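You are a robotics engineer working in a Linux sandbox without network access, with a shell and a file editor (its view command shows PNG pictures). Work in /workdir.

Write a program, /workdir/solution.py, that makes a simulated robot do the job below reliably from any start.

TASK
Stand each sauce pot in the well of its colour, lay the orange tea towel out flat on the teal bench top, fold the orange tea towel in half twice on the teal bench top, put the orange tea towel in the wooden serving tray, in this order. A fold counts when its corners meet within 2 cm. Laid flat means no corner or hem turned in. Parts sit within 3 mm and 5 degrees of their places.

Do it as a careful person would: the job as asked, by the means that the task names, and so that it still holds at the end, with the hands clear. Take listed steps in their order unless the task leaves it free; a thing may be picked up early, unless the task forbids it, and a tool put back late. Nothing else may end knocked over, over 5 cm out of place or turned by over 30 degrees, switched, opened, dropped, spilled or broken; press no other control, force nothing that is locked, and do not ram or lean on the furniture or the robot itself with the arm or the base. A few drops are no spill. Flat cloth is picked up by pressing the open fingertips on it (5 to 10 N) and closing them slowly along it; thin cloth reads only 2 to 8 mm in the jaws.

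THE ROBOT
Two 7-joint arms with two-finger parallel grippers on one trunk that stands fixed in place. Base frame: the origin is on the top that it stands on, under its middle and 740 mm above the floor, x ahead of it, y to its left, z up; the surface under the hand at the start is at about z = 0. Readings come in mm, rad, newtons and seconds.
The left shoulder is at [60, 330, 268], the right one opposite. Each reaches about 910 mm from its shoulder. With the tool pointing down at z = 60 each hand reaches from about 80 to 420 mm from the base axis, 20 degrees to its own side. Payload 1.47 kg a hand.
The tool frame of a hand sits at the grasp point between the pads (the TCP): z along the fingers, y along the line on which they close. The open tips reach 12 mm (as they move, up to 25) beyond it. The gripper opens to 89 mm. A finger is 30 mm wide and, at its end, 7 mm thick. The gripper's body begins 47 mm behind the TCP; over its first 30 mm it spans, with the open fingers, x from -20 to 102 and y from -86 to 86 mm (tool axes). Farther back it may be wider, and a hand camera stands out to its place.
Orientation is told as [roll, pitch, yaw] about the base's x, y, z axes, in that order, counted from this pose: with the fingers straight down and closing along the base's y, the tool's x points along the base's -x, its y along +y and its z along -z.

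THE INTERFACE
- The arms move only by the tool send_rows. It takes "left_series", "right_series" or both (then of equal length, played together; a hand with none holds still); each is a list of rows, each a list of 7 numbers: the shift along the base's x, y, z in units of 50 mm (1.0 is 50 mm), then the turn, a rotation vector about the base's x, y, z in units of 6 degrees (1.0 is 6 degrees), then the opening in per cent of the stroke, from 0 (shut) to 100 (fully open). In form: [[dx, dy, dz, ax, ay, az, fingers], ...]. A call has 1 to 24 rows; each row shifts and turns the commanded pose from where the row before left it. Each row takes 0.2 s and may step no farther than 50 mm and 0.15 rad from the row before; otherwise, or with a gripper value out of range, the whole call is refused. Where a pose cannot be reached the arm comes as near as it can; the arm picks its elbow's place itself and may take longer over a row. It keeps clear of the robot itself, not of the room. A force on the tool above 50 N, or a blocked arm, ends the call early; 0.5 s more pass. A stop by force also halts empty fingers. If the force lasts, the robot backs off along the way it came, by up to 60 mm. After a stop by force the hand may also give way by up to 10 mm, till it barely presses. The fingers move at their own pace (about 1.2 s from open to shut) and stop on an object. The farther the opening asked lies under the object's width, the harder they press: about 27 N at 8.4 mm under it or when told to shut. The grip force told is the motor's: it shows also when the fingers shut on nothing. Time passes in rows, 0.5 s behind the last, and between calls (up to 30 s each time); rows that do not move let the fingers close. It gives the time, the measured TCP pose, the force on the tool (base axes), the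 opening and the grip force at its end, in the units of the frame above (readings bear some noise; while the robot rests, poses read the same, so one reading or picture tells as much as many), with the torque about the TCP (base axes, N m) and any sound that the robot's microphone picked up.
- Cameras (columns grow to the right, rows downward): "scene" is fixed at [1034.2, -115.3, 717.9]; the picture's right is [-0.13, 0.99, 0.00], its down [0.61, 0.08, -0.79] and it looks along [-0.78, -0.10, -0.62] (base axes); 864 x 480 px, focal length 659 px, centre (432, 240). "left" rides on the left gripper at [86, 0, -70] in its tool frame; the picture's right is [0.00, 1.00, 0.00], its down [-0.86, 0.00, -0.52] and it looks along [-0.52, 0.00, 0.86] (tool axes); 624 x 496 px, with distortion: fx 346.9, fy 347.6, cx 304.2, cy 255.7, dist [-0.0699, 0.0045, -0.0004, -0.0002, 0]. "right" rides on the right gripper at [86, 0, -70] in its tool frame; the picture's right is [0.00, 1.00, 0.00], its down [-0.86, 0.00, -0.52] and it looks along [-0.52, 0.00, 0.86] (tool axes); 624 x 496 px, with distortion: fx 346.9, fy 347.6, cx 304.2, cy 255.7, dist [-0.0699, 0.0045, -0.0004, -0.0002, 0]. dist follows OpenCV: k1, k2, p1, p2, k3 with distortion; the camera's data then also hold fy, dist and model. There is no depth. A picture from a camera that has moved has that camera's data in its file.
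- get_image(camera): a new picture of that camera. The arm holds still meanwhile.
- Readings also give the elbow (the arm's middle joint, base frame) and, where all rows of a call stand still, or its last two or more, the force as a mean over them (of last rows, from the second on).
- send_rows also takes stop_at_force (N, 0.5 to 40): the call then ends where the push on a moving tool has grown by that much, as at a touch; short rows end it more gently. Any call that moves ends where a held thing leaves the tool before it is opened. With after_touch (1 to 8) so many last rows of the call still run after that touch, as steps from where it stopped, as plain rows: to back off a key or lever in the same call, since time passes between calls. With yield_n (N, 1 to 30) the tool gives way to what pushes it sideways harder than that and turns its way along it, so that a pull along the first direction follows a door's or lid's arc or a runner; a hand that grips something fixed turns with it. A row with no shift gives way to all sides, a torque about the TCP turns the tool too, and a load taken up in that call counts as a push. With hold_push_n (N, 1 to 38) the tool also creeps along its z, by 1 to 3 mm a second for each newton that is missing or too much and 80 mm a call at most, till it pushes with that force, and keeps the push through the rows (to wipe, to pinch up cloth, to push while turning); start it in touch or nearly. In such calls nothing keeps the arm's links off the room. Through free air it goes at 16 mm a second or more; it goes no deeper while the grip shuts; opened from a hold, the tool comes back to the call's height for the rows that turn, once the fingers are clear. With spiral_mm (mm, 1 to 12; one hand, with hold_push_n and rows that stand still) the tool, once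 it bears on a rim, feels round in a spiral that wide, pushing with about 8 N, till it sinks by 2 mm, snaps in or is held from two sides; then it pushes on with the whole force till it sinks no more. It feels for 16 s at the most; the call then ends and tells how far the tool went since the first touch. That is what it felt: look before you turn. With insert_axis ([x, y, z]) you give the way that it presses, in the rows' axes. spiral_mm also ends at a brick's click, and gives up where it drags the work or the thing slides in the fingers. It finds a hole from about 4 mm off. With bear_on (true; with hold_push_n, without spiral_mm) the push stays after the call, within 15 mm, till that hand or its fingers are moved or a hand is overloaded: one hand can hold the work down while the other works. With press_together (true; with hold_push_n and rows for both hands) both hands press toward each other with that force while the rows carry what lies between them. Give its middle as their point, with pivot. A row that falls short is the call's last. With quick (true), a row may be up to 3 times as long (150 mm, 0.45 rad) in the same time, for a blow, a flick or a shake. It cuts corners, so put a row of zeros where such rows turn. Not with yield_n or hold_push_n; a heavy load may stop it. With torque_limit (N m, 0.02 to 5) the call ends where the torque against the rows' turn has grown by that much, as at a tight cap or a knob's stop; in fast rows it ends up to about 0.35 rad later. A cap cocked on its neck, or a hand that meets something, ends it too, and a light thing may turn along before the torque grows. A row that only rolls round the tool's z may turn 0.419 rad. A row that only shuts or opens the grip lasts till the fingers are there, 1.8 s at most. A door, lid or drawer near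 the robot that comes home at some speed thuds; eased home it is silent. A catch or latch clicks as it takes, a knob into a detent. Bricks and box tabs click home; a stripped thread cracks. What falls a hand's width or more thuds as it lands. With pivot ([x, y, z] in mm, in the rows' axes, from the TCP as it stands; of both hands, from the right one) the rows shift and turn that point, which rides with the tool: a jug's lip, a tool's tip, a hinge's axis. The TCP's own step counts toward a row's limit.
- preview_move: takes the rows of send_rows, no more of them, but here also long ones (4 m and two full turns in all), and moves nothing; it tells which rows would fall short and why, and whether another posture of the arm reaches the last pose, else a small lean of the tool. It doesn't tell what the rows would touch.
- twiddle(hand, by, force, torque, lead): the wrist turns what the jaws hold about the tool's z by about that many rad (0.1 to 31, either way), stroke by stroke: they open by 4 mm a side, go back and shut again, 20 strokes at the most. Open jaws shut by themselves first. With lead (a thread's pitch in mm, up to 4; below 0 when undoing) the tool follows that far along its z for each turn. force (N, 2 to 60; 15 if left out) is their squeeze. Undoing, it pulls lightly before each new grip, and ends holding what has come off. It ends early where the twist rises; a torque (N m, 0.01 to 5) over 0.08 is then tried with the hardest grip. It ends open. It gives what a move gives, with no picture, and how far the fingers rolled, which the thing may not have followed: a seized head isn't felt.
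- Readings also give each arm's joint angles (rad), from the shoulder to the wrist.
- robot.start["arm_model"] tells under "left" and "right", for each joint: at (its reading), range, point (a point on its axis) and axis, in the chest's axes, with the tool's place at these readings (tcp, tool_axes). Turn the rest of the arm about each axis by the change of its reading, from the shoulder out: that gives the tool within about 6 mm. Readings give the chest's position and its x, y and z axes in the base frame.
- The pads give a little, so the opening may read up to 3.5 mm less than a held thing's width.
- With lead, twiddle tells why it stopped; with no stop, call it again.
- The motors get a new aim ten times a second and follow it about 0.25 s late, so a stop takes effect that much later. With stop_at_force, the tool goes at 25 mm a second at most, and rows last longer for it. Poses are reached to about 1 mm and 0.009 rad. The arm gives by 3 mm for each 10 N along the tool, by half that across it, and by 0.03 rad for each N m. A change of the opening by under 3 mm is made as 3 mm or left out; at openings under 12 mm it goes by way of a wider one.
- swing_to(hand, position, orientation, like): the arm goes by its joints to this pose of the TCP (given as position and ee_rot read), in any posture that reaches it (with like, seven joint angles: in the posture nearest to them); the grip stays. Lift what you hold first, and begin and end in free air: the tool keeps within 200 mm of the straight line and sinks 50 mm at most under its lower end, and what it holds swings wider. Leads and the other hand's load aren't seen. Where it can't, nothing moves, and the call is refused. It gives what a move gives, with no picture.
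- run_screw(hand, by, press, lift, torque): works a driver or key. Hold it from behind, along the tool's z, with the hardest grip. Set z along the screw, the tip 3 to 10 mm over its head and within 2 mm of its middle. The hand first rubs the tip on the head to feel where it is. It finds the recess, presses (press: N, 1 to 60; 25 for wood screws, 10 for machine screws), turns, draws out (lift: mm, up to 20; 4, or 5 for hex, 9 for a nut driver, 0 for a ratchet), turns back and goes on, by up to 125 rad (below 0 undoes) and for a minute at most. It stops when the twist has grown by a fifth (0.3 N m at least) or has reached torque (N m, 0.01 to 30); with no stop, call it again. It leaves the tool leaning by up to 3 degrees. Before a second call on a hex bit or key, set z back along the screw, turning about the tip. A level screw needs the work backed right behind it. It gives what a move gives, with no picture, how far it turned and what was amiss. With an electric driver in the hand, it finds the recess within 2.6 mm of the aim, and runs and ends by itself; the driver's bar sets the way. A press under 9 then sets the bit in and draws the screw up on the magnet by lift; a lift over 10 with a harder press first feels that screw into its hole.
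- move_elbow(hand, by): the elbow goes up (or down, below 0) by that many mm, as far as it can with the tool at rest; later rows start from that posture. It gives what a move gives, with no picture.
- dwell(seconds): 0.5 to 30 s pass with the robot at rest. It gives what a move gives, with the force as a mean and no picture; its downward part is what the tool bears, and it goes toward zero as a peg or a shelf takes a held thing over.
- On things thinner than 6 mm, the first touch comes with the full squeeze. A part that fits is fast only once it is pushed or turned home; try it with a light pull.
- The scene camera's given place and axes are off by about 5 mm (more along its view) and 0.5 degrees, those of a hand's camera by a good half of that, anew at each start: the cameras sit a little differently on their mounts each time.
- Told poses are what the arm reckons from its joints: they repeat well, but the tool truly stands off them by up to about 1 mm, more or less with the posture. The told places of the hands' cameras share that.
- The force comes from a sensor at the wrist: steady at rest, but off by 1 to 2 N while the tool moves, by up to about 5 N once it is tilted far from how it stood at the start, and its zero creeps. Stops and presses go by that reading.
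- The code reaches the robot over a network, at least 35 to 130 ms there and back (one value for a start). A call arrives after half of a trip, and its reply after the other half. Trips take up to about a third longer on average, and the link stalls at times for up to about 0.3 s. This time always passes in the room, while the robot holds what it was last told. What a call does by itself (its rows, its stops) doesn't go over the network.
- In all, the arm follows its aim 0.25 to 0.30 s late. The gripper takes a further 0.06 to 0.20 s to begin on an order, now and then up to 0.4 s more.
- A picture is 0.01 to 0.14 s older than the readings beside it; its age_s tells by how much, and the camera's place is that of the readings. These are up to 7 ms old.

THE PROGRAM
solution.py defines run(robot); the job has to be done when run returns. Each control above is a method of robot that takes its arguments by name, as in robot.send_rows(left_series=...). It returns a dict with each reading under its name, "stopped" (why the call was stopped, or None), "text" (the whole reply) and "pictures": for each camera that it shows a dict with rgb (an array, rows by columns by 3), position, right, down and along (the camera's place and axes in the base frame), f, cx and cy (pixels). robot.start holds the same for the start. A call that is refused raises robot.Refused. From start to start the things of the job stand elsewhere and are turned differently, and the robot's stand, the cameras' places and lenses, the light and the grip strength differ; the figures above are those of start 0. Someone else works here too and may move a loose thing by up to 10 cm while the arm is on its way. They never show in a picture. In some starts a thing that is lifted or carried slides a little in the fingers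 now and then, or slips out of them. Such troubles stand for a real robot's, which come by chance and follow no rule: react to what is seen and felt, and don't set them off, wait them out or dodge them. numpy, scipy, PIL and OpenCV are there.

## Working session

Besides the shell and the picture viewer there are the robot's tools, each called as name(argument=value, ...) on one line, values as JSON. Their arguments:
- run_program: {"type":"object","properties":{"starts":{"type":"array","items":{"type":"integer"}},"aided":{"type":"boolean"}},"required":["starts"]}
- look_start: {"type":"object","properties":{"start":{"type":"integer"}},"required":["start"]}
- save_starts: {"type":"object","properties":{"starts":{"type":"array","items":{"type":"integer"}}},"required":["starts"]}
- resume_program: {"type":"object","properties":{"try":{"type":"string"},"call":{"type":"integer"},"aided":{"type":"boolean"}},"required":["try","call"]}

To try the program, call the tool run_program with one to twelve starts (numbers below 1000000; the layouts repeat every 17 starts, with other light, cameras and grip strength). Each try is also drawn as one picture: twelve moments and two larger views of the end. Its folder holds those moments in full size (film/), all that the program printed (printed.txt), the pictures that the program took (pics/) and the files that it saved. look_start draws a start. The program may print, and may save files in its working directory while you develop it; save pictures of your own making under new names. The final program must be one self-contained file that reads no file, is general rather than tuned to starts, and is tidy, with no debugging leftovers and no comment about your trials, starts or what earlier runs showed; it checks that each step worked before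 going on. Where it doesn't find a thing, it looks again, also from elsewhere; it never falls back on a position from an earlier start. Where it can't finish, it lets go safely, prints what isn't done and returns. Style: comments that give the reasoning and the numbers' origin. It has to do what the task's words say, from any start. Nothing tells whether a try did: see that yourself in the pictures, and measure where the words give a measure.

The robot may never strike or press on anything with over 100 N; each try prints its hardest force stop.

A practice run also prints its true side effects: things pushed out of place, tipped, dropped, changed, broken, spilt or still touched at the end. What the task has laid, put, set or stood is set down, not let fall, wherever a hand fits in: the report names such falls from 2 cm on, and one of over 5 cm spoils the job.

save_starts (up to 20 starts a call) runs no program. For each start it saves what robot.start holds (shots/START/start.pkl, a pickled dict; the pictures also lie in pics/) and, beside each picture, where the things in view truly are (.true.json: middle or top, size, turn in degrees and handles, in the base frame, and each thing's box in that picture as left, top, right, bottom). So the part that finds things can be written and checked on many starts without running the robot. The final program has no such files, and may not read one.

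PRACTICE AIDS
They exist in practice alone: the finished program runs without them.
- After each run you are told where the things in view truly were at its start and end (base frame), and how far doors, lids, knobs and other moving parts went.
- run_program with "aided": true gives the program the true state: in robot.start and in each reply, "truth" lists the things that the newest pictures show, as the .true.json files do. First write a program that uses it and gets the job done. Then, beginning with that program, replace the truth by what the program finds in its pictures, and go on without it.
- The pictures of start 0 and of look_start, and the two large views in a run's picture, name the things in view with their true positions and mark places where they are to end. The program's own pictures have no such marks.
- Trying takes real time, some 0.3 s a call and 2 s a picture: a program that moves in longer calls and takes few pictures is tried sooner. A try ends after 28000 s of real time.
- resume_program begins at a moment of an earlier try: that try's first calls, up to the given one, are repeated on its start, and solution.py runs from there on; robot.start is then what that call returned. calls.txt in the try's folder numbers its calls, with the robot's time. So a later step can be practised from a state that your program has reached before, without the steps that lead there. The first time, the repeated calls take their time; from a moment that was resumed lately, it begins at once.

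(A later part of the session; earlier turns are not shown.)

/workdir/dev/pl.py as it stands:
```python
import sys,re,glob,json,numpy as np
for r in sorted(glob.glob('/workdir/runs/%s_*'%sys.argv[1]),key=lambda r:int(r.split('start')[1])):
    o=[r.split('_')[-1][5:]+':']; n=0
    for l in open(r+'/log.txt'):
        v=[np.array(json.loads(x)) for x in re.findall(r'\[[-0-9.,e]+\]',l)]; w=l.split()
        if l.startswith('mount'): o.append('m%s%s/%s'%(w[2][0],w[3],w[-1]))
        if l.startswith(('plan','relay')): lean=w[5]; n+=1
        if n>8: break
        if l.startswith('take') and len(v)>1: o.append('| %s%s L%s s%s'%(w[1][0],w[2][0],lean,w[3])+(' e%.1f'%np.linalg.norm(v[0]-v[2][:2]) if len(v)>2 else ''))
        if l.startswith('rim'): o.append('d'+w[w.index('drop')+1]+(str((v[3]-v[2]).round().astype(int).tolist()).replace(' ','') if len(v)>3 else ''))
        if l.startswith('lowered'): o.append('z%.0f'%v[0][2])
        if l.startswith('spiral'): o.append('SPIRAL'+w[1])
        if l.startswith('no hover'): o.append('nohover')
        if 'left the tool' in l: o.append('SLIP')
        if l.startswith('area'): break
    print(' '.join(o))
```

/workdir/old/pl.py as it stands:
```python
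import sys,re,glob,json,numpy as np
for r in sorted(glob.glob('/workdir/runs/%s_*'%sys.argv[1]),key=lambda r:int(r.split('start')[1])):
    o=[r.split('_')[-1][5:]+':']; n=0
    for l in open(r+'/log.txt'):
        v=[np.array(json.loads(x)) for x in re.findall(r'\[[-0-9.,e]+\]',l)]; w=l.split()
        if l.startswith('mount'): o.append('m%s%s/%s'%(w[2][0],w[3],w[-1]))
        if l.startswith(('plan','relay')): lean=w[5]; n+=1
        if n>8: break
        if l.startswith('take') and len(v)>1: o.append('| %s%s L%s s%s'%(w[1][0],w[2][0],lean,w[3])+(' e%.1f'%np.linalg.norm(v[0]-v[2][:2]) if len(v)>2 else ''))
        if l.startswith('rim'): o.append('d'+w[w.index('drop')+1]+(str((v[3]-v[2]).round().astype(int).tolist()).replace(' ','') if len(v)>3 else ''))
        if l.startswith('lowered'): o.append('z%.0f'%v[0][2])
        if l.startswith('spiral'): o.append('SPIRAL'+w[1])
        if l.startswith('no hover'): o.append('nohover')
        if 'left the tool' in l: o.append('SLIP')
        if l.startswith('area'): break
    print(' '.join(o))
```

View /workdir/v/a.png

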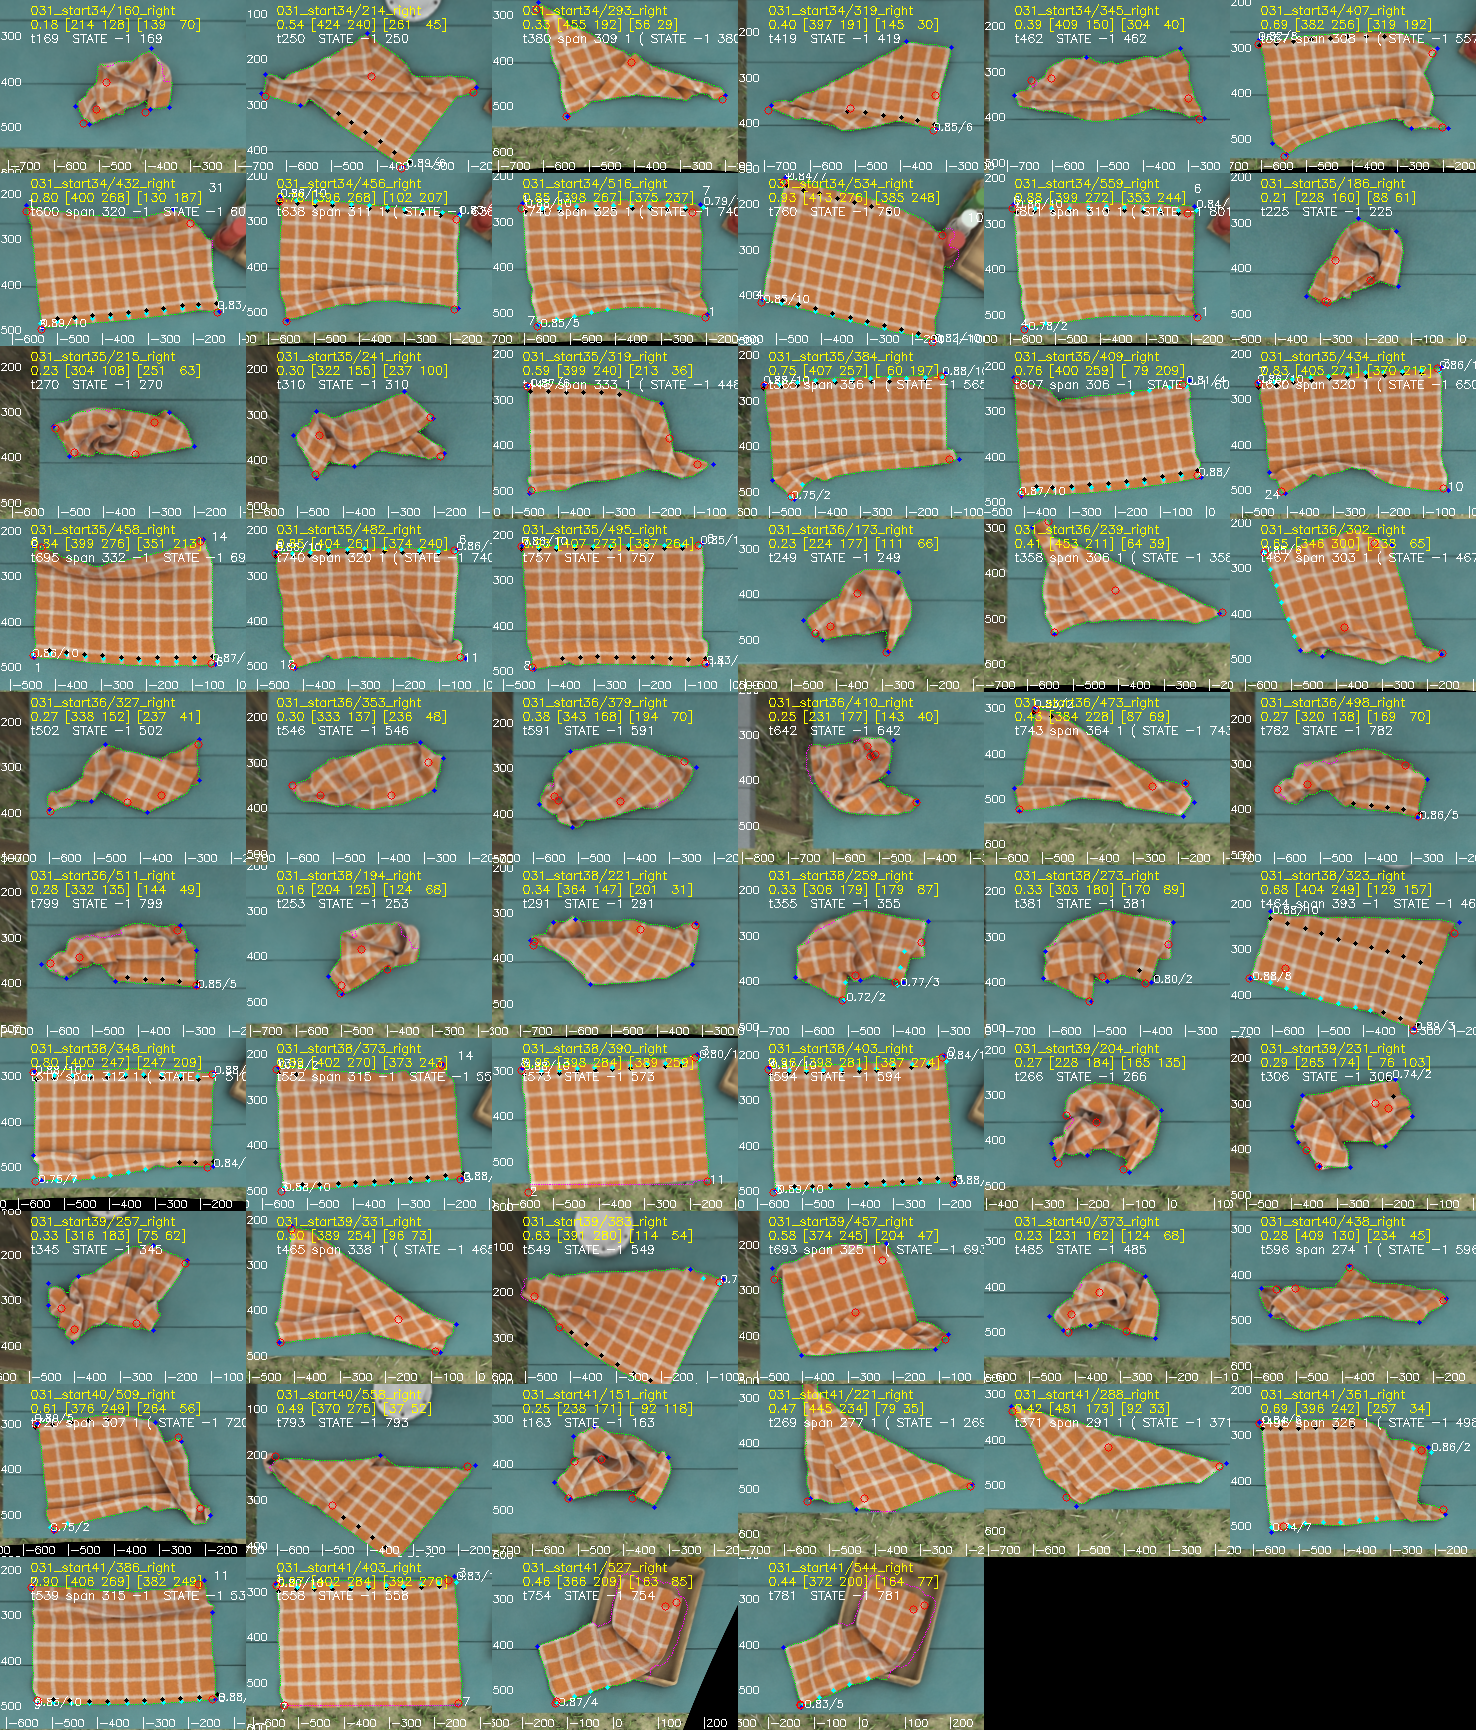

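```bash
cd /workdir/dev; cat p3_pots.py
```

```text
# --------------------------------------------------------------- the survey

SURE = 0.8   # pots score 0.85 or more, other patches 0.72 or less


class Survey(Room):
    """Finds the bench and the things on it, and how the hands' cameras are mounted."""

    def __init__(self, robot):
        super().__init__(robot)
        self.well_colours = None

    @property
    def wells(self):
        return dict(zip(self.well_colours, self.tray.wells))

    def stands(self, colour):
        return colour in self.pots and dist(self.pots[colour][0], self.wells[colour]) < 5

    def set_tray(self, tray):
        """The pots that stand in their wells go where the tray goes."""
        standing = [c for c in COLOURS if self.well_colours and self.stands(c)]
        self.tray = tray
        self.pots.update({c: (self.wells[c], FLOOR_Z) for c in standing})

    def overviews(self, back=False):
        """Pictures of the whole bench from 500 mm up, each hand sweeping its half;
        with `back`, from other places, which show what lies behind the arms' feet."""
        stations = ([(400, 50, 175, 14), (400, 330, 180, 14), (410, 400, 180, -12), (330, 570, 195, 14)] if not back else
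                    [(260, 70, 150, 0), (470, 200, 180, -10), (140, 640, 235, 0)])
        views = []
        self.gap = dict.fromkeys(HANDS, STROKE)
        for pair in zip(stations, stations[::-1]):
            goals = {h: Pose((x, side * y, 430), side * yaw, (lean, 0))
                     for h, side, (x, y, yaw, lean) in zip(HANDS, (1, -1), pair)}
            ways = {h: self.route(h, self.pose(h), goals[h]) for h in HANDS}
            for hand in HANDS:
                self.prepare(hand, ways[hand])
            self.move(ways)
            views += [self.look(h) for h in HANDS]
        return views

    def survey(self):
        """Looks for everything afresh; where something is missing, from other places too."""
        if self.bench is None:
            # The arms may start with the wrist near its stop, so they first swing to a
            # plain posture, the one farther out first so that the other finds room.
            for hand in sorted(HANDS, key=lambda h: -self.pose(h).p[1] * self.shoulder[h][1]):
                self.swing(hand, Pose((400, self.shoulder[hand][1], 430), 180, (14, 0)))
        else:
            for hand in sorted(HANDS, key=lambda h: self.pose(h).p[1] * self.shoulder[h][1]):
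                self.park(hand)
        views, tray = [], None
        for back in (False, True):
            views += self.overviews(back)
            bench = find_bench(views) if self.bench is None else self.bench
            tray = None if bench is None else find_tray(views, bench)
            if tray is None:
                continue
            # This search is good to 8 mm; a closer measure within that still holds.
            if self.tray is None or np.abs(tray.footprint - self.tray.footprint).max() > 12:
                self.set_tray(tray)
            self.bench = bench
            self.heap = find_heap(views, bench, self.tray)
            self.note_pots(views)
            if self.heap and len(self.pots) == len(COLOURS):
                break
        LOG("survey", self.now["time"], self.bench, tray and (tray.middle, tray.yaw), self.heap, list(self.pots.items()))
        if tray is None:
            raise GiveUp("the tray was not found")

    def bench_places(self, step):
        places = Grid(self.bench.min(axis=0), self.bench.max(axis=0), step).xy.reshape(-1, 2)
        return places[depth_in(self.bench, places) > 0]

    def note_pots(self, views):
        places = self.bench_places(4.0)
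        in_tray = depth_in(self.tray.footprint, places) > 0
        for colour in COLOURS:
            if self.well_colours and self.stands(colour):
                continue
            self.pots.pop(colour, None)
            for region, foot in ((places[~in_tray], 0.0), (places[in_tray], FLOOR_Z)):
                found = [f for f in (find_pot(v, colour, region, foot) for v in views) if f[0] > SURE]
                if found and colour not in self.pots:
                    best = max(found, key=lambda f: f[0])[1]
                    self.pots[colour] = np.median([p for _, p in found if dist(p, best) < 20], axis=0), foot

    def sightings(self, hand, target, find):
        """What `find` makes of up to three close pictures, the hand turned three ways."""
        self.park(other(hand))
        self.gap[hand] = STROKE
        sides = [(-80, -55, -110), (0, 25, -25), (80, 55, 110)]
        if self.twist(hand, self.pose(hand)) > 0:
            sides.reverse()
        views = (self.look_at(hand, target, 235, twists) for twists in sides)
        found = [(view, find(view)) for view in views if view is not None]
        return [(view, places) for view, places in found if places is not None]

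    def calibrate_on_wells(self, hand):
        """Finds this hand's camera mount, and with it the wells to half a millimetre."""
        def rims(view):
            places, scores = find_rims(view, self.tray)
            return places if scores.min() > 0.05 else None

        seen = self.sightings(hand, at(self.tray.wells.mean(axis=0), RIM_Z), rims)
        if len(seen) < 2:
            return False
        mount, x, misfit = fit_mount(seen, RIM_Z, lambda x: Tray(x[:2], x[2]).wells,
                                     np.r_[self.tray.middle, self.tray.yaw])
        LOG("mount wells", hand, len(seen), mount, misfit)
        if misfit > 1.5:
            return False
        self.mount[hand], self.tray = mount, Tray(x[:2], x[2])
        votes = sum(rim_votes(*sighting) for sighting in seen)
        self.well_colours = [COLOURS[k] for k in optimize.linear_sum_assignment(-votes)[1]]
        return True

    def calibrate_on_pot(self, hand, colour):
        old, foot = self.pots[colour]

        def lid(view):
            score, place = find_pot(view, colour, square(old, 20), foot)
            return place[None] if score > SURE else None

        seen = self.sightings(hand, at(old, foot + POT_HEIGHT), lid)
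        if len(seen) < 2:
            return False
        mount, place, misfit = fit_mount(seen, foot + POT_HEIGHT, lambda x: x[None], old)
        LOG("mount pot", hand, len(seen), mount, misfit)
        if misfit > 1.5:
            return False
        self.mount[hand], self.pots[colour] = mount, (place, foot)
        return True

    def calibrate(self):
        """The wells are the best marks; a hand that is too far from them uses a pot."""
        first = self.nearer_hand(self.tray.wells.mean(axis=0))
        for _ in range(3):
            if self.calibrate_on_wells(first):
                break
            self.survey()
        else:
            raise GiveUp("the wells were not found")
        hand = other(first)
        foot = self.shoulder[hand][:2]
        if dist(self.tray.wells.mean(axis=0), foot) > 620 or not self.calibrate_on_wells(hand):
            handy = sorted(self.pots, key=lambda c: abs(dist(self.pots[c][0], foot) - 380))
            any(self.calibrate_on_pot(hand, colour) for colour in handy[:2])


# ------------------------------------------------------------------ the pots

POT_GAP, RELEASE_GAP = 56.0, 45.0   # 10 mm a side to take a pot, 5 mm to let it go
GRASP_Z = 46.0                      # the pads' middle over the pot's foot: above the tray's wall


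def pot_pose(place, foot, yaw, lean):
    """The hand round a pot; the pads' middle lies 10 mm beyond the TCP. The hand leans
    only about the line on which it closes, so the pads stay upright."""
    pose = Pose(np.zeros(3), yaw, (lean, 0))
    return pose.to(at(place, foot + GRASP_Z) - 10 * pose.axes[:, 2])


def pot_points(lean):
    """The foot of a held pot, in the tool frame."""
    pose = pot_pose(np.zeros(2), 0.0, 0.0, lean)
    return (at(POT_RADIUS * direction(np.arange(0.0, 360.0, 45.0)), 0.0) - pose.p) @ pose.axes


class PotJob(Survey):
    """Stands the pots in their wells."""

    def __init__(self, robot):
        super().__init__(robot)
        self.failed = set()   # (colour, hand, lean) with which the arm did not get through

    def holds(self, hand, colour, place, foot, lean, gap):
        """The best ways, with their costs, to have the hand round the pot at this place."""
        options = []
        # The robot lets a hand near the other arm's foot or behind the mast only in some postures.
        cramped = (max(0.0, 200 - dist(place, self.shoulder[other(hand)][:2]))
                   + max(0.0, 130 - place[0]) * (place[1] * self.shoulder[hand][1] < 0)) / 12
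        for twist in np.arange(-150.0, 151.0, 10.0):
            pose = pot_pose(place, foot, self.bearing(hand, place) + 180 + twist, lean)
            above = self.approach(pose)
            if self.in_reach(hand, pose) and self.in_reach(hand, above):
                room = min(self.clearance(p, gap, (colour, "towel")) for p in (pose, pose.toward(above, 0.5), above))
                if room > 3:
                    options.append((abs(twist) / 60 + 25 / min(room, 25) + cramped, pose))
        return sorted(options, key=lambda o: o[0])[:8:3]

    @staticmethod
    def approach(pose):
        return pose.moved(-75 * pose.axes[:, 2])

    def plan(self, colour, place, foot):
        """Finds a hand and its poses to take the pot from where it stands to the place."""
        plans = []
        for hand, lean in itertools.product(HANDS, (0, 15, -15, 30, -30, 42, -42)):
            takes = self.holds(hand, colour, *self.pots[colour], lean, POT_GAP)
            sets = self.holds(hand, colour, place, foot, lean, RELEASE_GAP) if takes else []
            cost = abs(lean) / 8 + 10 * ((colour, hand, lean) in self.failed)
            plans += [(cost + a + b + max(self.stretch(hand, p) for p in (take, put)) / 300, hand, take, put)
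                      for a, take in takes for b, put in sets]
        for _, hand, take, put in sorted(plans, key=lambda p: p[0])[:40]:
            if (self.clear_route(hand, self.pose(hand), self.approach(take), POT_GAP, self.load[hand])
                    and self.clear_route(hand, take.moved(25 * UP), put.moved(30 * UP), 35,
                                         pot_points(take.lean[0]), (colour,))):
                return hand, take, put
        return None

    def relay_plan(self, colour):
        """Where no one grip serves both ends, the pot first goes to a free spot from which
        the hand nearer the well can take it with any lean."""
        start, well = self.pots[colour][0], self.wells[colour]
        foot = self.shoulder[self.nearer_hand(well)][:2]
        spots = [p for p in self.bench_places(30.0)
                 if 270 < dist(p, foot) < 540 and dist(p, start) > 60 and p[0] > 170
                 and depth_in(self.bench, p) > 70 and self.room_at(at(p, 10)[None], (colour,)) > 55]
        for spot in sorted(spots, key=lambda p: dist(p, start) + 0.5 * dist(p, well))[:40:8]:
            plan = self.plan(colour, spot, 0.0)
            if plan:
                return plan
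        raise GiveUp("no way was found to reach the %s pot" % colour)

    def has_pot(self, hand):
        return 29 < self.opening(hand) < 38

    def take_pot(self, colour, hand, take):
        """Looks once more from just above, since the pot may have been moved, and grips it.
        Returns the pose in which it was gripped, or None."""
        self.park(other(hand))
        self.gap[hand] = POT_GAP
        if not self.travel(hand, self.approach(take)):
            self.failed.add((colour, hand, take.lean[0]))
            self.park(hand)
            return None
        old, foot = self.pots.pop(colour)
        view = self.look(hand)
        # Before an arm's white foot, only the sides of the white pot stand out.
        for span, enough in ((130, SURE), (8, 0.25)):
            score, place = find_pot(view, colour, square(old, span), foot)
            LOG("take", colour, hand, score, place, old, TRUE(self, colour))
            if score > enough:
                break
        else:
            self.failed.add((colour, hand, take.lean[0]))
            return None
        if dist(place, old) > 15:
            self.pots[colour] = place, foot
            return None
        take = pot_pose(place, foot, take.yaw, take.lean[0])
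        way = [take.moved(-45 * take.axes[:, 2]), take]
        self.prepare(hand, way + [take.moved(75 * UP)])
        if self.reaches({hand: way}) and not self.move({hand: way}, 25.0):
            self.settle(hand, take)
            self.grip({hand: 0.0})
            if self.has_pot(hand):
                self.load[hand] = pot_points(take.lean[0])
                self.move({hand: take.moved(25 * UP)}, 25.0)
                return take
        self.failed.add((colour, hand, take.lean[0]))
        self.let_go(hand, POT_GAP)
        return None

    def let_go(self, hand, gap=RELEASE_GAP):
        self.grip({hand: gap})
        self.load[hand] = np.zeros((0, 3))
        self.move({hand: self.approach(self.pose(hand))}, 30.0)

    def carry(self, hand, goal):
        return self.travel(hand, goal, 35.0) and self.has_pot(hand)

    def lower(self, hand, goal):
        """Lowers the held pot till it bears; tells how far above the goal the hand is then.
        Brushing a well's wall stays under 10 N."""
        self.move({hand: goal.moved(-1.5 * UP)}, 5.0, stop_at_force=10.0)
        LOG("lowered", self.pose(hand).p - goal.p, self.force(hand), bool(self.now["stopped"]))
        return self.pose(hand).p[2] - goal.p[2]

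    def set_down(self, colour, hand, put):
        """Stands the held pot on the bench or on the tray's floor, and lets it go."""
        if self.carry(hand, put.moved(20 * UP)):
            self.lower(hand, put)
            pads = put.p + 10 * put.axes[:, 2]
            self.pots[colour] = pads[:2], round(pads[2] - GRASP_Z)
        elif self.has_pot(hand):
            return False
        self.let_go(hand)
        return True

    def sight_well(self, colour, hand, put):
        """Holds the pot so that the camera sees the well just past it, 12 degrees off the
        fingers' direction. Returns the well's place and how far the pot has slid, or None."""
        well = self.wells[colour]
        hovers = []
        for turn, depth, aside in itertools.product((0, 45, -45, 90, -90), (190.0, 225.0, 260.0), (0.21, 0.1)):
            hover = Pose(put.p, put.yaw + turn, put.lean)
            hover = hover.to(at(well, RIM_Z) - hover.axes @ (86 - aside * depth, 0, depth - 70))
            if hover.p[2] > 138 and self.in_reach(hand, hover):
                hovers.append(hover)
        for hover in hovers[:10:3]:
            if self.carry(hand, hover):
                break
            if not self.has_pot(hand):
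                return None
        else:
            LOG("no hover")
            return (well, 0.0) if self.carry(hand, put.moved(70 * UP)) else None
        view, pose = self.look(hand), self.pose(hand)
        rim, score = climb(lambda p: rim_score(view, p), well, 9.0)
        pads = pose.p + 10 * pose.axes[:, 2]
        drop = pot_drop(view, pads[:2], pads[2] - GRASP_Z)
        LOG("rim", colour, rim - well, score, rim_votes(view, rim[None])[0], "drop", drop, pads - (0, 0, 16), TRUE(self, colour))
        if score < 0.05 or COLOURS[rim_votes(view, rim[None]).argmax()] != colour:
            return None
        self.set_tray(Tray(self.tray.middle + rim - well, self.tray.yaw))
        return rim, drop

    def insert(self, colour, hand, put):
        """Takes the held pot into its well; tells whether it stands there."""
        for _ in range(3):
            sighted = self.sight_well(colour, hand, put)
            if sighted is None:
                return False
            well, drop = sighted
            goal = pot_pose(well, FLOOR_Z, put.yaw, put.lean[0])
            over = goal.moved((24 + drop) * UP)
            way = [goal.moved((70 + drop) * UP), over]
            self.prepare(hand, way + [goal, self.approach(goal)])
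            if not self.reaches({hand: way + [goal]}) or self.move({hand: way}, 25.0):
                return False
            self.settle(hand, over)
            # The well is 18 mm deep, so a pot that bears within 8 mm of the floor is in it.
            # One that has slid down in the fingers bears sooner: there the wall is felt for.
            seated = self.lower(hand, goal) <= 8
            if not seated and self.has_pot(hand):
                self.send({hand: [[0.0] * 7] * 4}, hold_push_n=8.0, spiral_mm=5.0, insert_axis=[0, 0, -1])
                high = self.pose(hand).p[2] - goal.p[2]
                seated = high <= 8 or high - drop <= 8 and "two sides" in self.now["text"]
                LOG("spiral", high, self.now["text"][:200])
            if seated and self.has_pot(hand):
                self.let_go(hand)
                self.pots[colour] = well, FLOOR_Z
                return True
            self.move({hand: self.pose(hand).moved(70 * UP)}, 25.0)
        return False

    def move_pot(self, colour):
        """One step toward the well: into it, or else to a spot from where that is possible."""
        plan = self.plan(colour, self.wells[colour], FLOOR_Z)
        hand, take, put = plan or self.relay_plan(colour)
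        LOG("plan" if plan else "relay", colour, hand, take.p, take.yaw, take.lean[0], put.p, put.yaw, self.now["time"])
        origin = self.take_pot(colour, hand, take)
        if origin is None or (self.insert if plan else self.set_down)(colour, hand, put):
            return
        # The way was blocked, the tray has moved or the pot has slipped out.
        self.failed.add((colour, hand, take.lean[0]))
        if not self.has_pot(hand):
            self.let_go(hand)
        elif not self.set_down(colour, hand, origin):
            raise GiveUp("the arm is held up with the %s pot" % colour)
        self.survey()

    def check_pots(self):
        """Looks at the wells and forgets every pot that is not seen in its own."""
        hand = self.nearer_hand(self.tray.wells.mean(axis=0))
        self.park(other(hand))
        self.gap[hand] = STROKE
        view = self.look_at(hand, at(self.tray.wells.mean(axis=0), FLOOR_Z + POT_HEIGHT), 260)
        for colour, well in self.wells.items() if view else ():
            score, place = find_pot(view, colour, square(well, 12), FLOOR_Z)
            LOG("check", colour, score, place is not None and place - well)
            if score < 0.5 or dist(place, well) > 7:
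                del self.pots[colour]
        return all(map(self.stands, COLOURS))

    def stand_pots(self):
        self.calibrate()
        for _ in range(24):   # eight moves at the most if all goes well
            todo = [c for c in COLOURS if not self.stands(c)]
            if not todo and self.check_pots():
                return
            if len(self.pots) < len(COLOURS):
                self.survey()
            todo = [c for c in self.pots if not self.stands(c)]
            if todo:
                # A well near an arm's foot needs a leaning hand, so it is filled
                # while its neighbours are empty.
                self.move_pot(min(todo, key=lambda c: min(dist(self.wells[c], s[:2]) for s in self.shoulder.values())))
            elif len(self.pots) < len(COLOURS):
                break
        raise GiveUp("not in their wells: " + ", ".join(c for c in COLOURS if not self.stands(c)))
```

```bash
cd /workdir/dev; cat p1_see.py; cat lp.py
```

```text
# ------------------------------------------------- finding the rigid things

# Sizes in mm, measured in the hand cameras' pictures.
POT_RADIUS, POT_HEIGHT = 17.3, 60.0
COLOURS = ("red", "white", "green", "yellow")
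RIM_RADIUS, RIM_Z, WELL_PITCH = 21.0, 24.0, 48.0   # middle of the 4 mm wide rim
FLOOR_Z, WALL_Z = 6.0, 32.0                        # the tray's floor and wall top
BOX = np.array([194.0, 240.0])                     # the tray without the wells' shelf
ROW_OFFSET, SHELF_END = 156.0, 182.0               # wells and shelf, from the box's middle


class Grid:
    """Square cells on the bench; the rows run along x, the columns along y."""

    def __init__(self, low, high, cell):
        self.low, self.cell = np.array(low, float), cell
        self.xy = np.stack(np.meshgrid(*(np.arange(a, b, cell) for a, b in zip(low, high)),
                                       indexing="ij"), axis=-1)

    def index(self, xy):
        return (np.asarray(xy, float) - self.low) / self.cell

    def place(self, index):
        return self.low + np.asarray(index, float) * self.cell

    def share(self, views, material, z):
        """For each cell, the share of the views seeing it that show the material."""
        shown, seen = 0.0, 0.3
        for view in views:
            shown = shown + view.sample(view.mask[material], at(self.xy, z))
            clear = view.mask[material] | ~(view.mask["dark"] | view.mask["white"])
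            seen = seen + view.sample(clear, at(self.xy, z))
        return shown / seen


def square(middle, span):
    """Places 2 mm apart, up to `span` either way from the middle."""
    return Grid(middle - span, middle + span, 2.0).xy.reshape(-1, 2)


def outline(mask):
    """The outer contour of the mask's largest patch, as (column, row) points."""
    contours = cv2.findContours(mask.astype(np.uint8), cv2.RETR_EXTERNAL, cv2.CHAIN_APPROX_NONE)[0]
    return max(contours, key=cv2.contourArea)[:, 0] if contours else np.zeros((0, 2), np.int32)


def depth_in(polygon, points):
    """How far the points lie inside a convex, anticlockwise polygon; below 0 outside."""
    edges = np.roll(polygon, -1, axis=0) - polygon
    inward = left_of(edges / np.linalg.norm(edges, axis=1, keepdims=True))
    return (np.asarray(points)[..., :2] @ inward.T - (polygon * inward).sum(axis=1)).min(axis=-1)


def rectangle(middle, yaw, size):
    signs = np.array([[-1, -1], [1, -1], [1, 1], [-1, 1]]) / 2
    return middle + signs * size @ direction([yaw, yaw + 90])


def find_bench(views):
    """The outline, anticlockwise, of as much of the bench top as the views show."""
    grid = Grid((-400, -1100), (800, 1100), 4.0)
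    teal = ndimage.binary_closing(grid.share(views, "teal", 0.0) > 0.45, iterations=2)
    points = outline(ndimage.binary_opening(teal, iterations=3))
    if len(points) < 200:
        return None
    hull = cv2.convexHull(grid.place(points[:, ::-1]).astype(np.float32))
    return cv2.approxPolyDP(hull, 4.0, True)[:, 0].astype(float)


class Tray:
    """The middle of the tray's box and the direction from there to the row of wells."""

    def __init__(self, middle, yaw):
        self.middle, self.yaw = np.array(middle, float), float(yaw)

    @cached_property
    def wells(self):
        along = WELL_PITCH * (np.arange(4)[:, None] - 1.5) * direction(self.yaw - 90)
        return self.middle + ROW_OFFSET * direction(self.yaw) + along

    @cached_property
    def box(self):
        return rectangle(self.middle, self.yaw, BOX[::-1])

    @cached_property
    def footprint(self):
        middle = self.middle + (SHELF_END - BOX[1] / 2) / 2 * direction(self.yaw)
        return rectangle(middle, self.yaw, np.array([SHELF_END + BOX[1] / 2, BOX[0]]))

    def pattern(self, xy):
        """Weights for the points: wood on the box but not around it, colour on the wells."""
        local = (xy - self.middle) @ direction([self.yaw, self.yaw + 90]).T
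        beyond = (np.abs(local) - BOX[::-1] / 2 + 2).max(axis=-1)
        wells = np.linalg.norm(xy[..., None, :] - self.wells, axis=-1).min(axis=-1) < RIM_RADIUS + 2
        inside = (beyond < 0) & (beyond > -22)
        around = (beyond > 0) & (beyond < 22) & (local[..., 0] < BOX[1] / 2)
        return inside / inside.sum() - around / around.sum(), wells / wells.sum()


def find_tray(views, bench):
    """Matches the tray's pattern over the whole bench, first coarsely in its turn."""
    grid = Grid(bench.min(axis=0), bench.max(axis=0), 3.0)
    wood = grid.share(views, "wood", WALL_Z / 2)
    tint = sum(grid.share(views, colour, RIM_Z) for colour in ("red", "green", "yellow"))
    patch = Grid((-210, -210), (211, 211), grid.cell).xy

    def match(yaw):
        weights = Tray((0, 0), yaw).pattern(patch)
        score = sum(signal.correlate(image, w, "same", "fft") for image, w in zip((wood, tint), weights))
        return score.max(), yaw, np.unravel_index(score.argmax(), score.shape)

    coarse = max(map(match, np.arange(0.0, 360.0, 8.0)))[1]
    score, yaw, index = max(map(match, coarse + np.arange(-5.0, 5.5, 1.0)))
    return Tray(grid.place(index), yaw) if score > 0.55 else None


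def rim_score(view, places):
    """A well's rim is a ring that is brighter than what lies just in and outside it."""
    bright = view.colour.max(axis=2)
    ring = direction(np.arange(0.0, 360.0, 7.5))
    inner, rim, outer = (view.sample(bright, at(places[:, None] + (RIM_RADIUS + d) * ring, RIM_Z))
                         for d in (-3.5, 0.0, 3.5))
    return np.minimum(rim - inner, rim - outer).clip(-0.03, 0.1).mean(axis=1)


def find_rims(view, tray):
    """The four rims' middles and scores (0.1 for a whole rim) near the tray's place.
    The row is fitted as a whole first, so that no rim is taken for its neighbour."""
    def row(yaw):
        spread = Tray((0, 0), yaw).wells - Tray((0, 0), yaw).wells.mean(axis=0)
        place, score = climb(lambda p: sum(rim_score(view, p + s) for s in spread),
                             tray.wells.mean(axis=0), 12.0)
        return score, place + spread

    guess = max((row(tray.yaw + d) for d in (-3, -1.5, 0, 1.5, 3)), key=lambda r: r[0])[1]
    places, scores = zip(*(climb(lambda p: rim_score(view, p), g, 2.4) for g in guess))
    return np.array(places), np.array(scores)


def tray_from_rims(rims):
    yaw = heading((np.arange(4) - 1.5) @ rims) + 90
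    return Tray(rims.mean(axis=0) - ROW_OFFSET * direction(yaw), yaw)


def rim_votes(view, rims):
    """For each rim, the share of it that shows each of the colours."""
    points = at(rims[:, None] + RIM_RADIUS * direction(np.arange(0.0, 360.0, 10.0)), RIM_Z)
    return np.array([view.sample(view.mask[c], points).mean(axis=1) for c in COLOURS]).T


def fit_mount(sightings, z, shape, guess):
    """How far a hand camera sits off its told place, from (view, places) of the same
    marks at height z, seen with the hand turned several ways. `shape` gives the marks'
    places from a few unknowns, which are returned too, as is the misfit in mm. The
    stated errors, 3 mm and 0.3 degrees, are the prior; a mark is found to 0.3 mm."""
    pixels = [(view.picture, view.project(at(places, z))) for view, places in sightings]

    def misfit(x):
        off = [(View(picture, x[:6]).on_level(u, z) - shape(x[6:])) / 0.3 for picture, u in pixels]
        return np.r_[np.ravel(off), x[:3] / 3.0, x[3:6] / 0.3]

    fit = optimize.least_squares(misfit, np.r_[np.zeros(6), guess], loss="soft_l1")
    return fit.x[:6], fit.x[6:], 0.3 * float(np.std(fit.fun[:-6]))


def pot_outline(view, places, foot, grow):
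    """Points on the outline of upright pots as this camera sees them, `grow` mm
    outside it: first 19 round the far half of the lid, then 8 down the sides."""
    away = places - view.origin[:2]
    turn = np.r_[np.linspace(-90, 90, 19), [90] * 4, [-90] * 4]
    height = np.r_[[POT_HEIGHT] * 19, [20, 30, 40, 50] * 2]
    outward = direction(np.degrees(np.arctan2(away[:, 1:], away[:, :1])) + turn)
    return at(places[:, None] + (POT_RADIUS + grow) * outward, foot + height)


def pot_score(view, colour, places, foot):
    """Near 1 where the lid and the sides have the colour and the surroundings have not."""
    lid = at(places[:, None] + np.r_[[[0, 0]], 11 * direction(np.arange(0.0, 360.0, 45.0))],
             foot + POT_HEIGHT)
    own, body = view.mask[colour], view.mask[colour] | view.mask["white"]   # white labels
    inside = view.sample(body, pot_outline(view, places, foot, -5.0)).mean(axis=1)
    outside = view.sample(own, pot_outline(view, places, foot, 5.0)).mean(axis=1)
    return np.minimum(view.sample(own, lid).mean(axis=1), inside) - outside


def find_pot(view, colour, region, foot=0.0):
    """The best (score, place) for an upright pot among the points of `region`."""
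    lid = view.sample(view.mask[colour], at(region, foot + POT_HEIGHT))
    places = region[lid > 0.5]
    if not len(places):
        return 0.0, None
    scores = pot_score(view, colour, places, foot)

    def contrast(p):
        inner, outer = (view.sample(view.colour, pot_outline(view, p, foot, g)) for g in (-0.9, 0.9))
        return np.linalg.norm(inner - outer, axis=2).clip(0, 0.35).mean(axis=1)

    best = places[scores > scores.max() - 0.02]
    best = best[np.linalg.norm(best - places[scores.argmax()], axis=1) < 10].mean(axis=0)
    return float(scores.max()), climb(contrast, best, 4.0)[0]


def pot_drop(view, place, foot):
    """How far a held pot has slid down: where the far edge of its lid and the near
    edge of its foot both show best."""
    away = direction(heading(place - view.origin[:2]) + np.linspace(-50, 50, 15))

    def edges(drop):
        contrast = 1.0
        for outward, z in ((away, foot + POT_HEIGHT - drop), (-away, foot - drop)):
            inner, outer = (view.sample(view.colour, at(place + (POT_RADIUS + g) * outward, z)) for g in (-1.5, 1.5))
            contrast *= np.linalg.norm(inner - outer, axis=1).clip(0, 0.25).mean()
        return contrast * (1 - abs(drop) / 60)

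    return max(np.arange(-4.0, 25.0, 0.5), key=edges)
import sys,glob,re; sys.path.insert(0,'/workdir/dev')
from o1 import *
ims=[]
for run,c,t0 in (('017_start19',(144,-42),150),('017_start31',(185,-581),150),('016_start11',None,0)):
    if c is None:
        print([l[:150] for l in open(f'/workdir/runs/{run}/log.txt') if l.startswith('take')][-3:]); continue
    F=sorted(glob.glob(f'/workdir/runs/{run}/pics/*.png'),key=lambda f:int(f.split('/')[-1].split('_')[0]))
    R=[]
    for f in F[len(F)//3:]:
        v=View(load(f)); p=v.project(at(np.array(c,float),17)); d=dist(v.origin,at(np.array(c,float),17))
        if 40<p[0]<584 and 40<p[1]<420: R.append((d,f,p,v))
    R.sort(key=lambda r:r[0])
    for d,f,p,v in R[:4]+R[-2:]:
        s=347*60/d; M=np.array([[s/130,0,p[0]-s],[0,s/130,p[1]-s]])
        im=cv2.warpAffine(v.rgb[:,:,::-1].copy(),M,(260,260),flags=cv2.WARP_INVERSE_MAP|cv2.INTER_CUBIC)
        cv2.putText(im,f.split('/')[-1][:-4]+' %d'%d,(2,12),0,.45,(0,255,255),1); ims.append(im)
mont('/workdir/v/a.png',ims,6)
```

```bash
cd /workdir; for r in 015 016 017 031; do echo == $r; python3 dev/pl.py $r 2>/dev/null | grep -E "SLIP|nohover" | cut -c1-330; done; grep -n -B4 -A7 "left the tool" runs/031_start37/log.txt | cut -c1-200 | head -40
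```

```text
== 015
== 016
11: ml3/0.74 mr3/0.0851 | rl L30 s1 e2.0 d19[0,2,-18] z31 SPIRAL-1.36 | wl L15 s1 e3.0 d7.5[-1,5,-6] z24 SPIRAL1.84 | gl L15 s1 e3.0 SLIP | gl L30 s0.63 e48.8 | gl L30 s0.63 e48.3 | gl L30 s0.623 e47.9 | gl L30 s0.63 e47.9 | gl L30 s0.613 e48.8
15: ml3/0.275 mr3/0.12 | rr L30 s1 e3.2 d-4[-2,1,0] z0 | wl L15 s1 e4.5 | wl L30 s1 e2.8 d2[3,2,-2] z3 | gl L30 s1 e2.0 nohover z-1 | gl L42 s1 e3.2 d0[3,3,-1] z2 | yl L0 s1 e1.0 d0[0,0,-1] z1
== 017
19: ml3/0.62 mr3/0.566 | yl L0 s1 e1.0 d-1.5[0,0,1] z-0 | gl L0 s1 e1.6 SLIP | gr L0 s0.561 e30.6 | gr L0 s0.479 e9.2 | gr L-15 s0.745 e1.4 | gr L-15 s0.528 e1.4 | gr L15 s0.691 e25.0 | gr L15 s0 | gl L15 s0.667 e31.4 | gl L15 s0.0868 e25.5 | gl L-15 s0.739 e15.7 | gl L-15 s0.739 e15.7 | gl L30 s0.526 e54.4 | gl L30 s0
31: ml3/0.354 mr3/0.44 | rr L0 s1 e0.0 SLIP | rr L-15 s0.852 e19.4 SLIP | wr L0 s1 e2.0 d1[-1,3,0] z11 SPIRAL0.2 | gr L30 s1 e1.0 d-1[1,-1,0] z2 | rr L15 s0.753 e31.4 | rr L15 s0 | yr L0 s1 e0.0 d1[-1,0,-3] z3
== 031
37: ml3/0.458 mr3/0.271 | yr L0 s1 e0.0 SLIP | yr L-15 s0.941 e19.4 | yr L-15 s0.902 e17.0 | yl L15 s0.653 e43.4 | yl L15 s0.59 e41.6 | yr L15 s0.762 e33.6 | yr L15 s0 | yl L-15 s0.954 e23.4 | yl L30 s0.527 e63.1 | yl L30 s0.275 e38.6 | yr L-30 s0.955 e13.9
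3-mount wells right 3 [1.09,0.37,4.08,-0.38,-0.04,-0.03] 0.271
4-plan yellow right [202,-82,56] 240 0 [240,214,62] 262 57.3
5-   swivel right 39.1 0.185 0.984
6-take yellow right 1 [197,-84] [202,-82] {[197,-84,30] 0}
7:   STOP 48 stopped in row 3 (right hand): the held thing left the tool; the commanded pose is now the measured one
8-   no travel 48 right [210,2,102] [233,168,144] 262 [0.0,0.0]
9-survey 90.8 [[-128,-756],[540,-748],[552,-736],[552,532],[540,544],[-112,548],[-132,544],[-144,532],[-152,-716],[-148,-736]] ([286,378] 278) ((390 -482 103 0 40) (390 -482 57.1 0 90)) ((red ([112,-6
10-plan yellow right [232,-66,56] 237 -15 [239,211,62] 252 90.8
11-   swivel right 3.43 0.0236 0.1
12-take yellow right 0.941 [229,-40] [234,-64] {[210,-36,17] 89}
13-plan yellow right [227,-43,56] 240 -15 [239,211,62] 252 101
14-take yellow right 0.902 [227,-35] [229,-40] {[210,-36,17] 89}
--
64-   swivel right 4.21 2.12 0.36
65-take yellow right 0.685 [227,-55] [232,-40] {[218,-41,17] 89}
66-take yellow right 0.407 [227,-48] [232,-40] {[218,-41,17] 89}
67-   swivel right 1.75 0.0255 0.662
68:   STOP 328 stopped in row 2 (right hand): the held thing left the tool; the commanded pose is now the measured one
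69-   no travel 332 right [174,21,199] [328,-627,380] 132 [0.0,0.0]
70-   swivel left 3.2 0.289 0.733
71-   swivel left 12 0.421 0.549
72-   swivel right 4.3 0.0795 1.2
73-survey 518 [[-128,-756],[540,-748],[552,-736],[552,532],[540,544],[-112,548],[-132,544],[-144,532],[-152,-716],[-148,-736]] ([286,378] 278) ((381 -481 103 0 40) (381 -481 57.4 0 90)) ((red ([112,-6
74-   swivel left 2.62 0.325 0.36
75-   swivel right 18.5 0.451 1.25
```

```bash
cd /workdir; ls runs/031_start37 | head; head -5 runs/031_start37/calls.txt; for r in runs/0{15,16,17,31}_*; do grep -H "left the tool" $r/log.txt | cut -c1-140; done
```

```text
calls.txt
film
film.png
log.txt
pics
printed.txt
solution.py
1 2.7 s swing_to
2 6.2 s swing_to
3 9.1 s send_rows
4 9.2 s get_image
5 9.2 s get_image
runs/016_start11/log.txt:   STOP 113 stopped in row 5 (left hand): the held thing left the tool; the commanded pose is now the measured one
runs/017_start17/log.txt:   STOP 389 stopped in row 19 (left hand): the held thing left the tool; the commanded pose is now the measured one
runs/017_start19/log.txt:   STOP 67 stopped in row 6 (left hand): the held thing left the tool; the commanded pose is now the measured one
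runs/017_start31/log.txt:   STOP 51 stopped in row 6 (right hand): the held thing left the tool; the commanded pose is now the measured one
runs/017_start31/log.txt:   STOP 79 stopped in row 1 (right hand): the held thing left the tool; the commanded pose is now the measured one
runs/031_start37/log.txt:   STOP 48 stopped in row 3 (right hand): the held thing left the tool; the commanded pose is now the measured one
runs/031_start37/log.txt:   STOP 328 stopped in row 2 (right hand): the held thing left the tool; the commanded pose is now the measured one
runs/031_start41/log.txt:   STOP 490 stopped in row 2 (right hand): the held thing left the tool; the commanded pose is now the measured one
runs/031_start46/log.txt:   STOP 265 stopped in row 8 (right hand): the held thing left the tool; the commanded pose is now the measured one
runs/031_start46/log.txt:   STOP 478 stopped in row 6 (right hand): the held thing left the tool; the commanded pose is now the measured one
runs/031_start48/log.txt:   STOP 253 stopped in row 3 (right hand): the held thing left the tool; the commanded pose is now the measured onegrep: runs/015_start13/log.txt: No such file or directory
```

```bash
cd /workdir; sed -i "s/('016_start11',None,0)/('031_start37',(218,-41),0)/" dev/lp.py; python3 dev/lp.py; grep "^take green" runs/016_start11/log.txt | tail -2 | cut -c1-150
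```

```text
take green left 0.605 [330,170] [292,190] {[286,189,17] 89}
take green left 0.63 [331,170] [290,191] {[286,189,17] 89}
```

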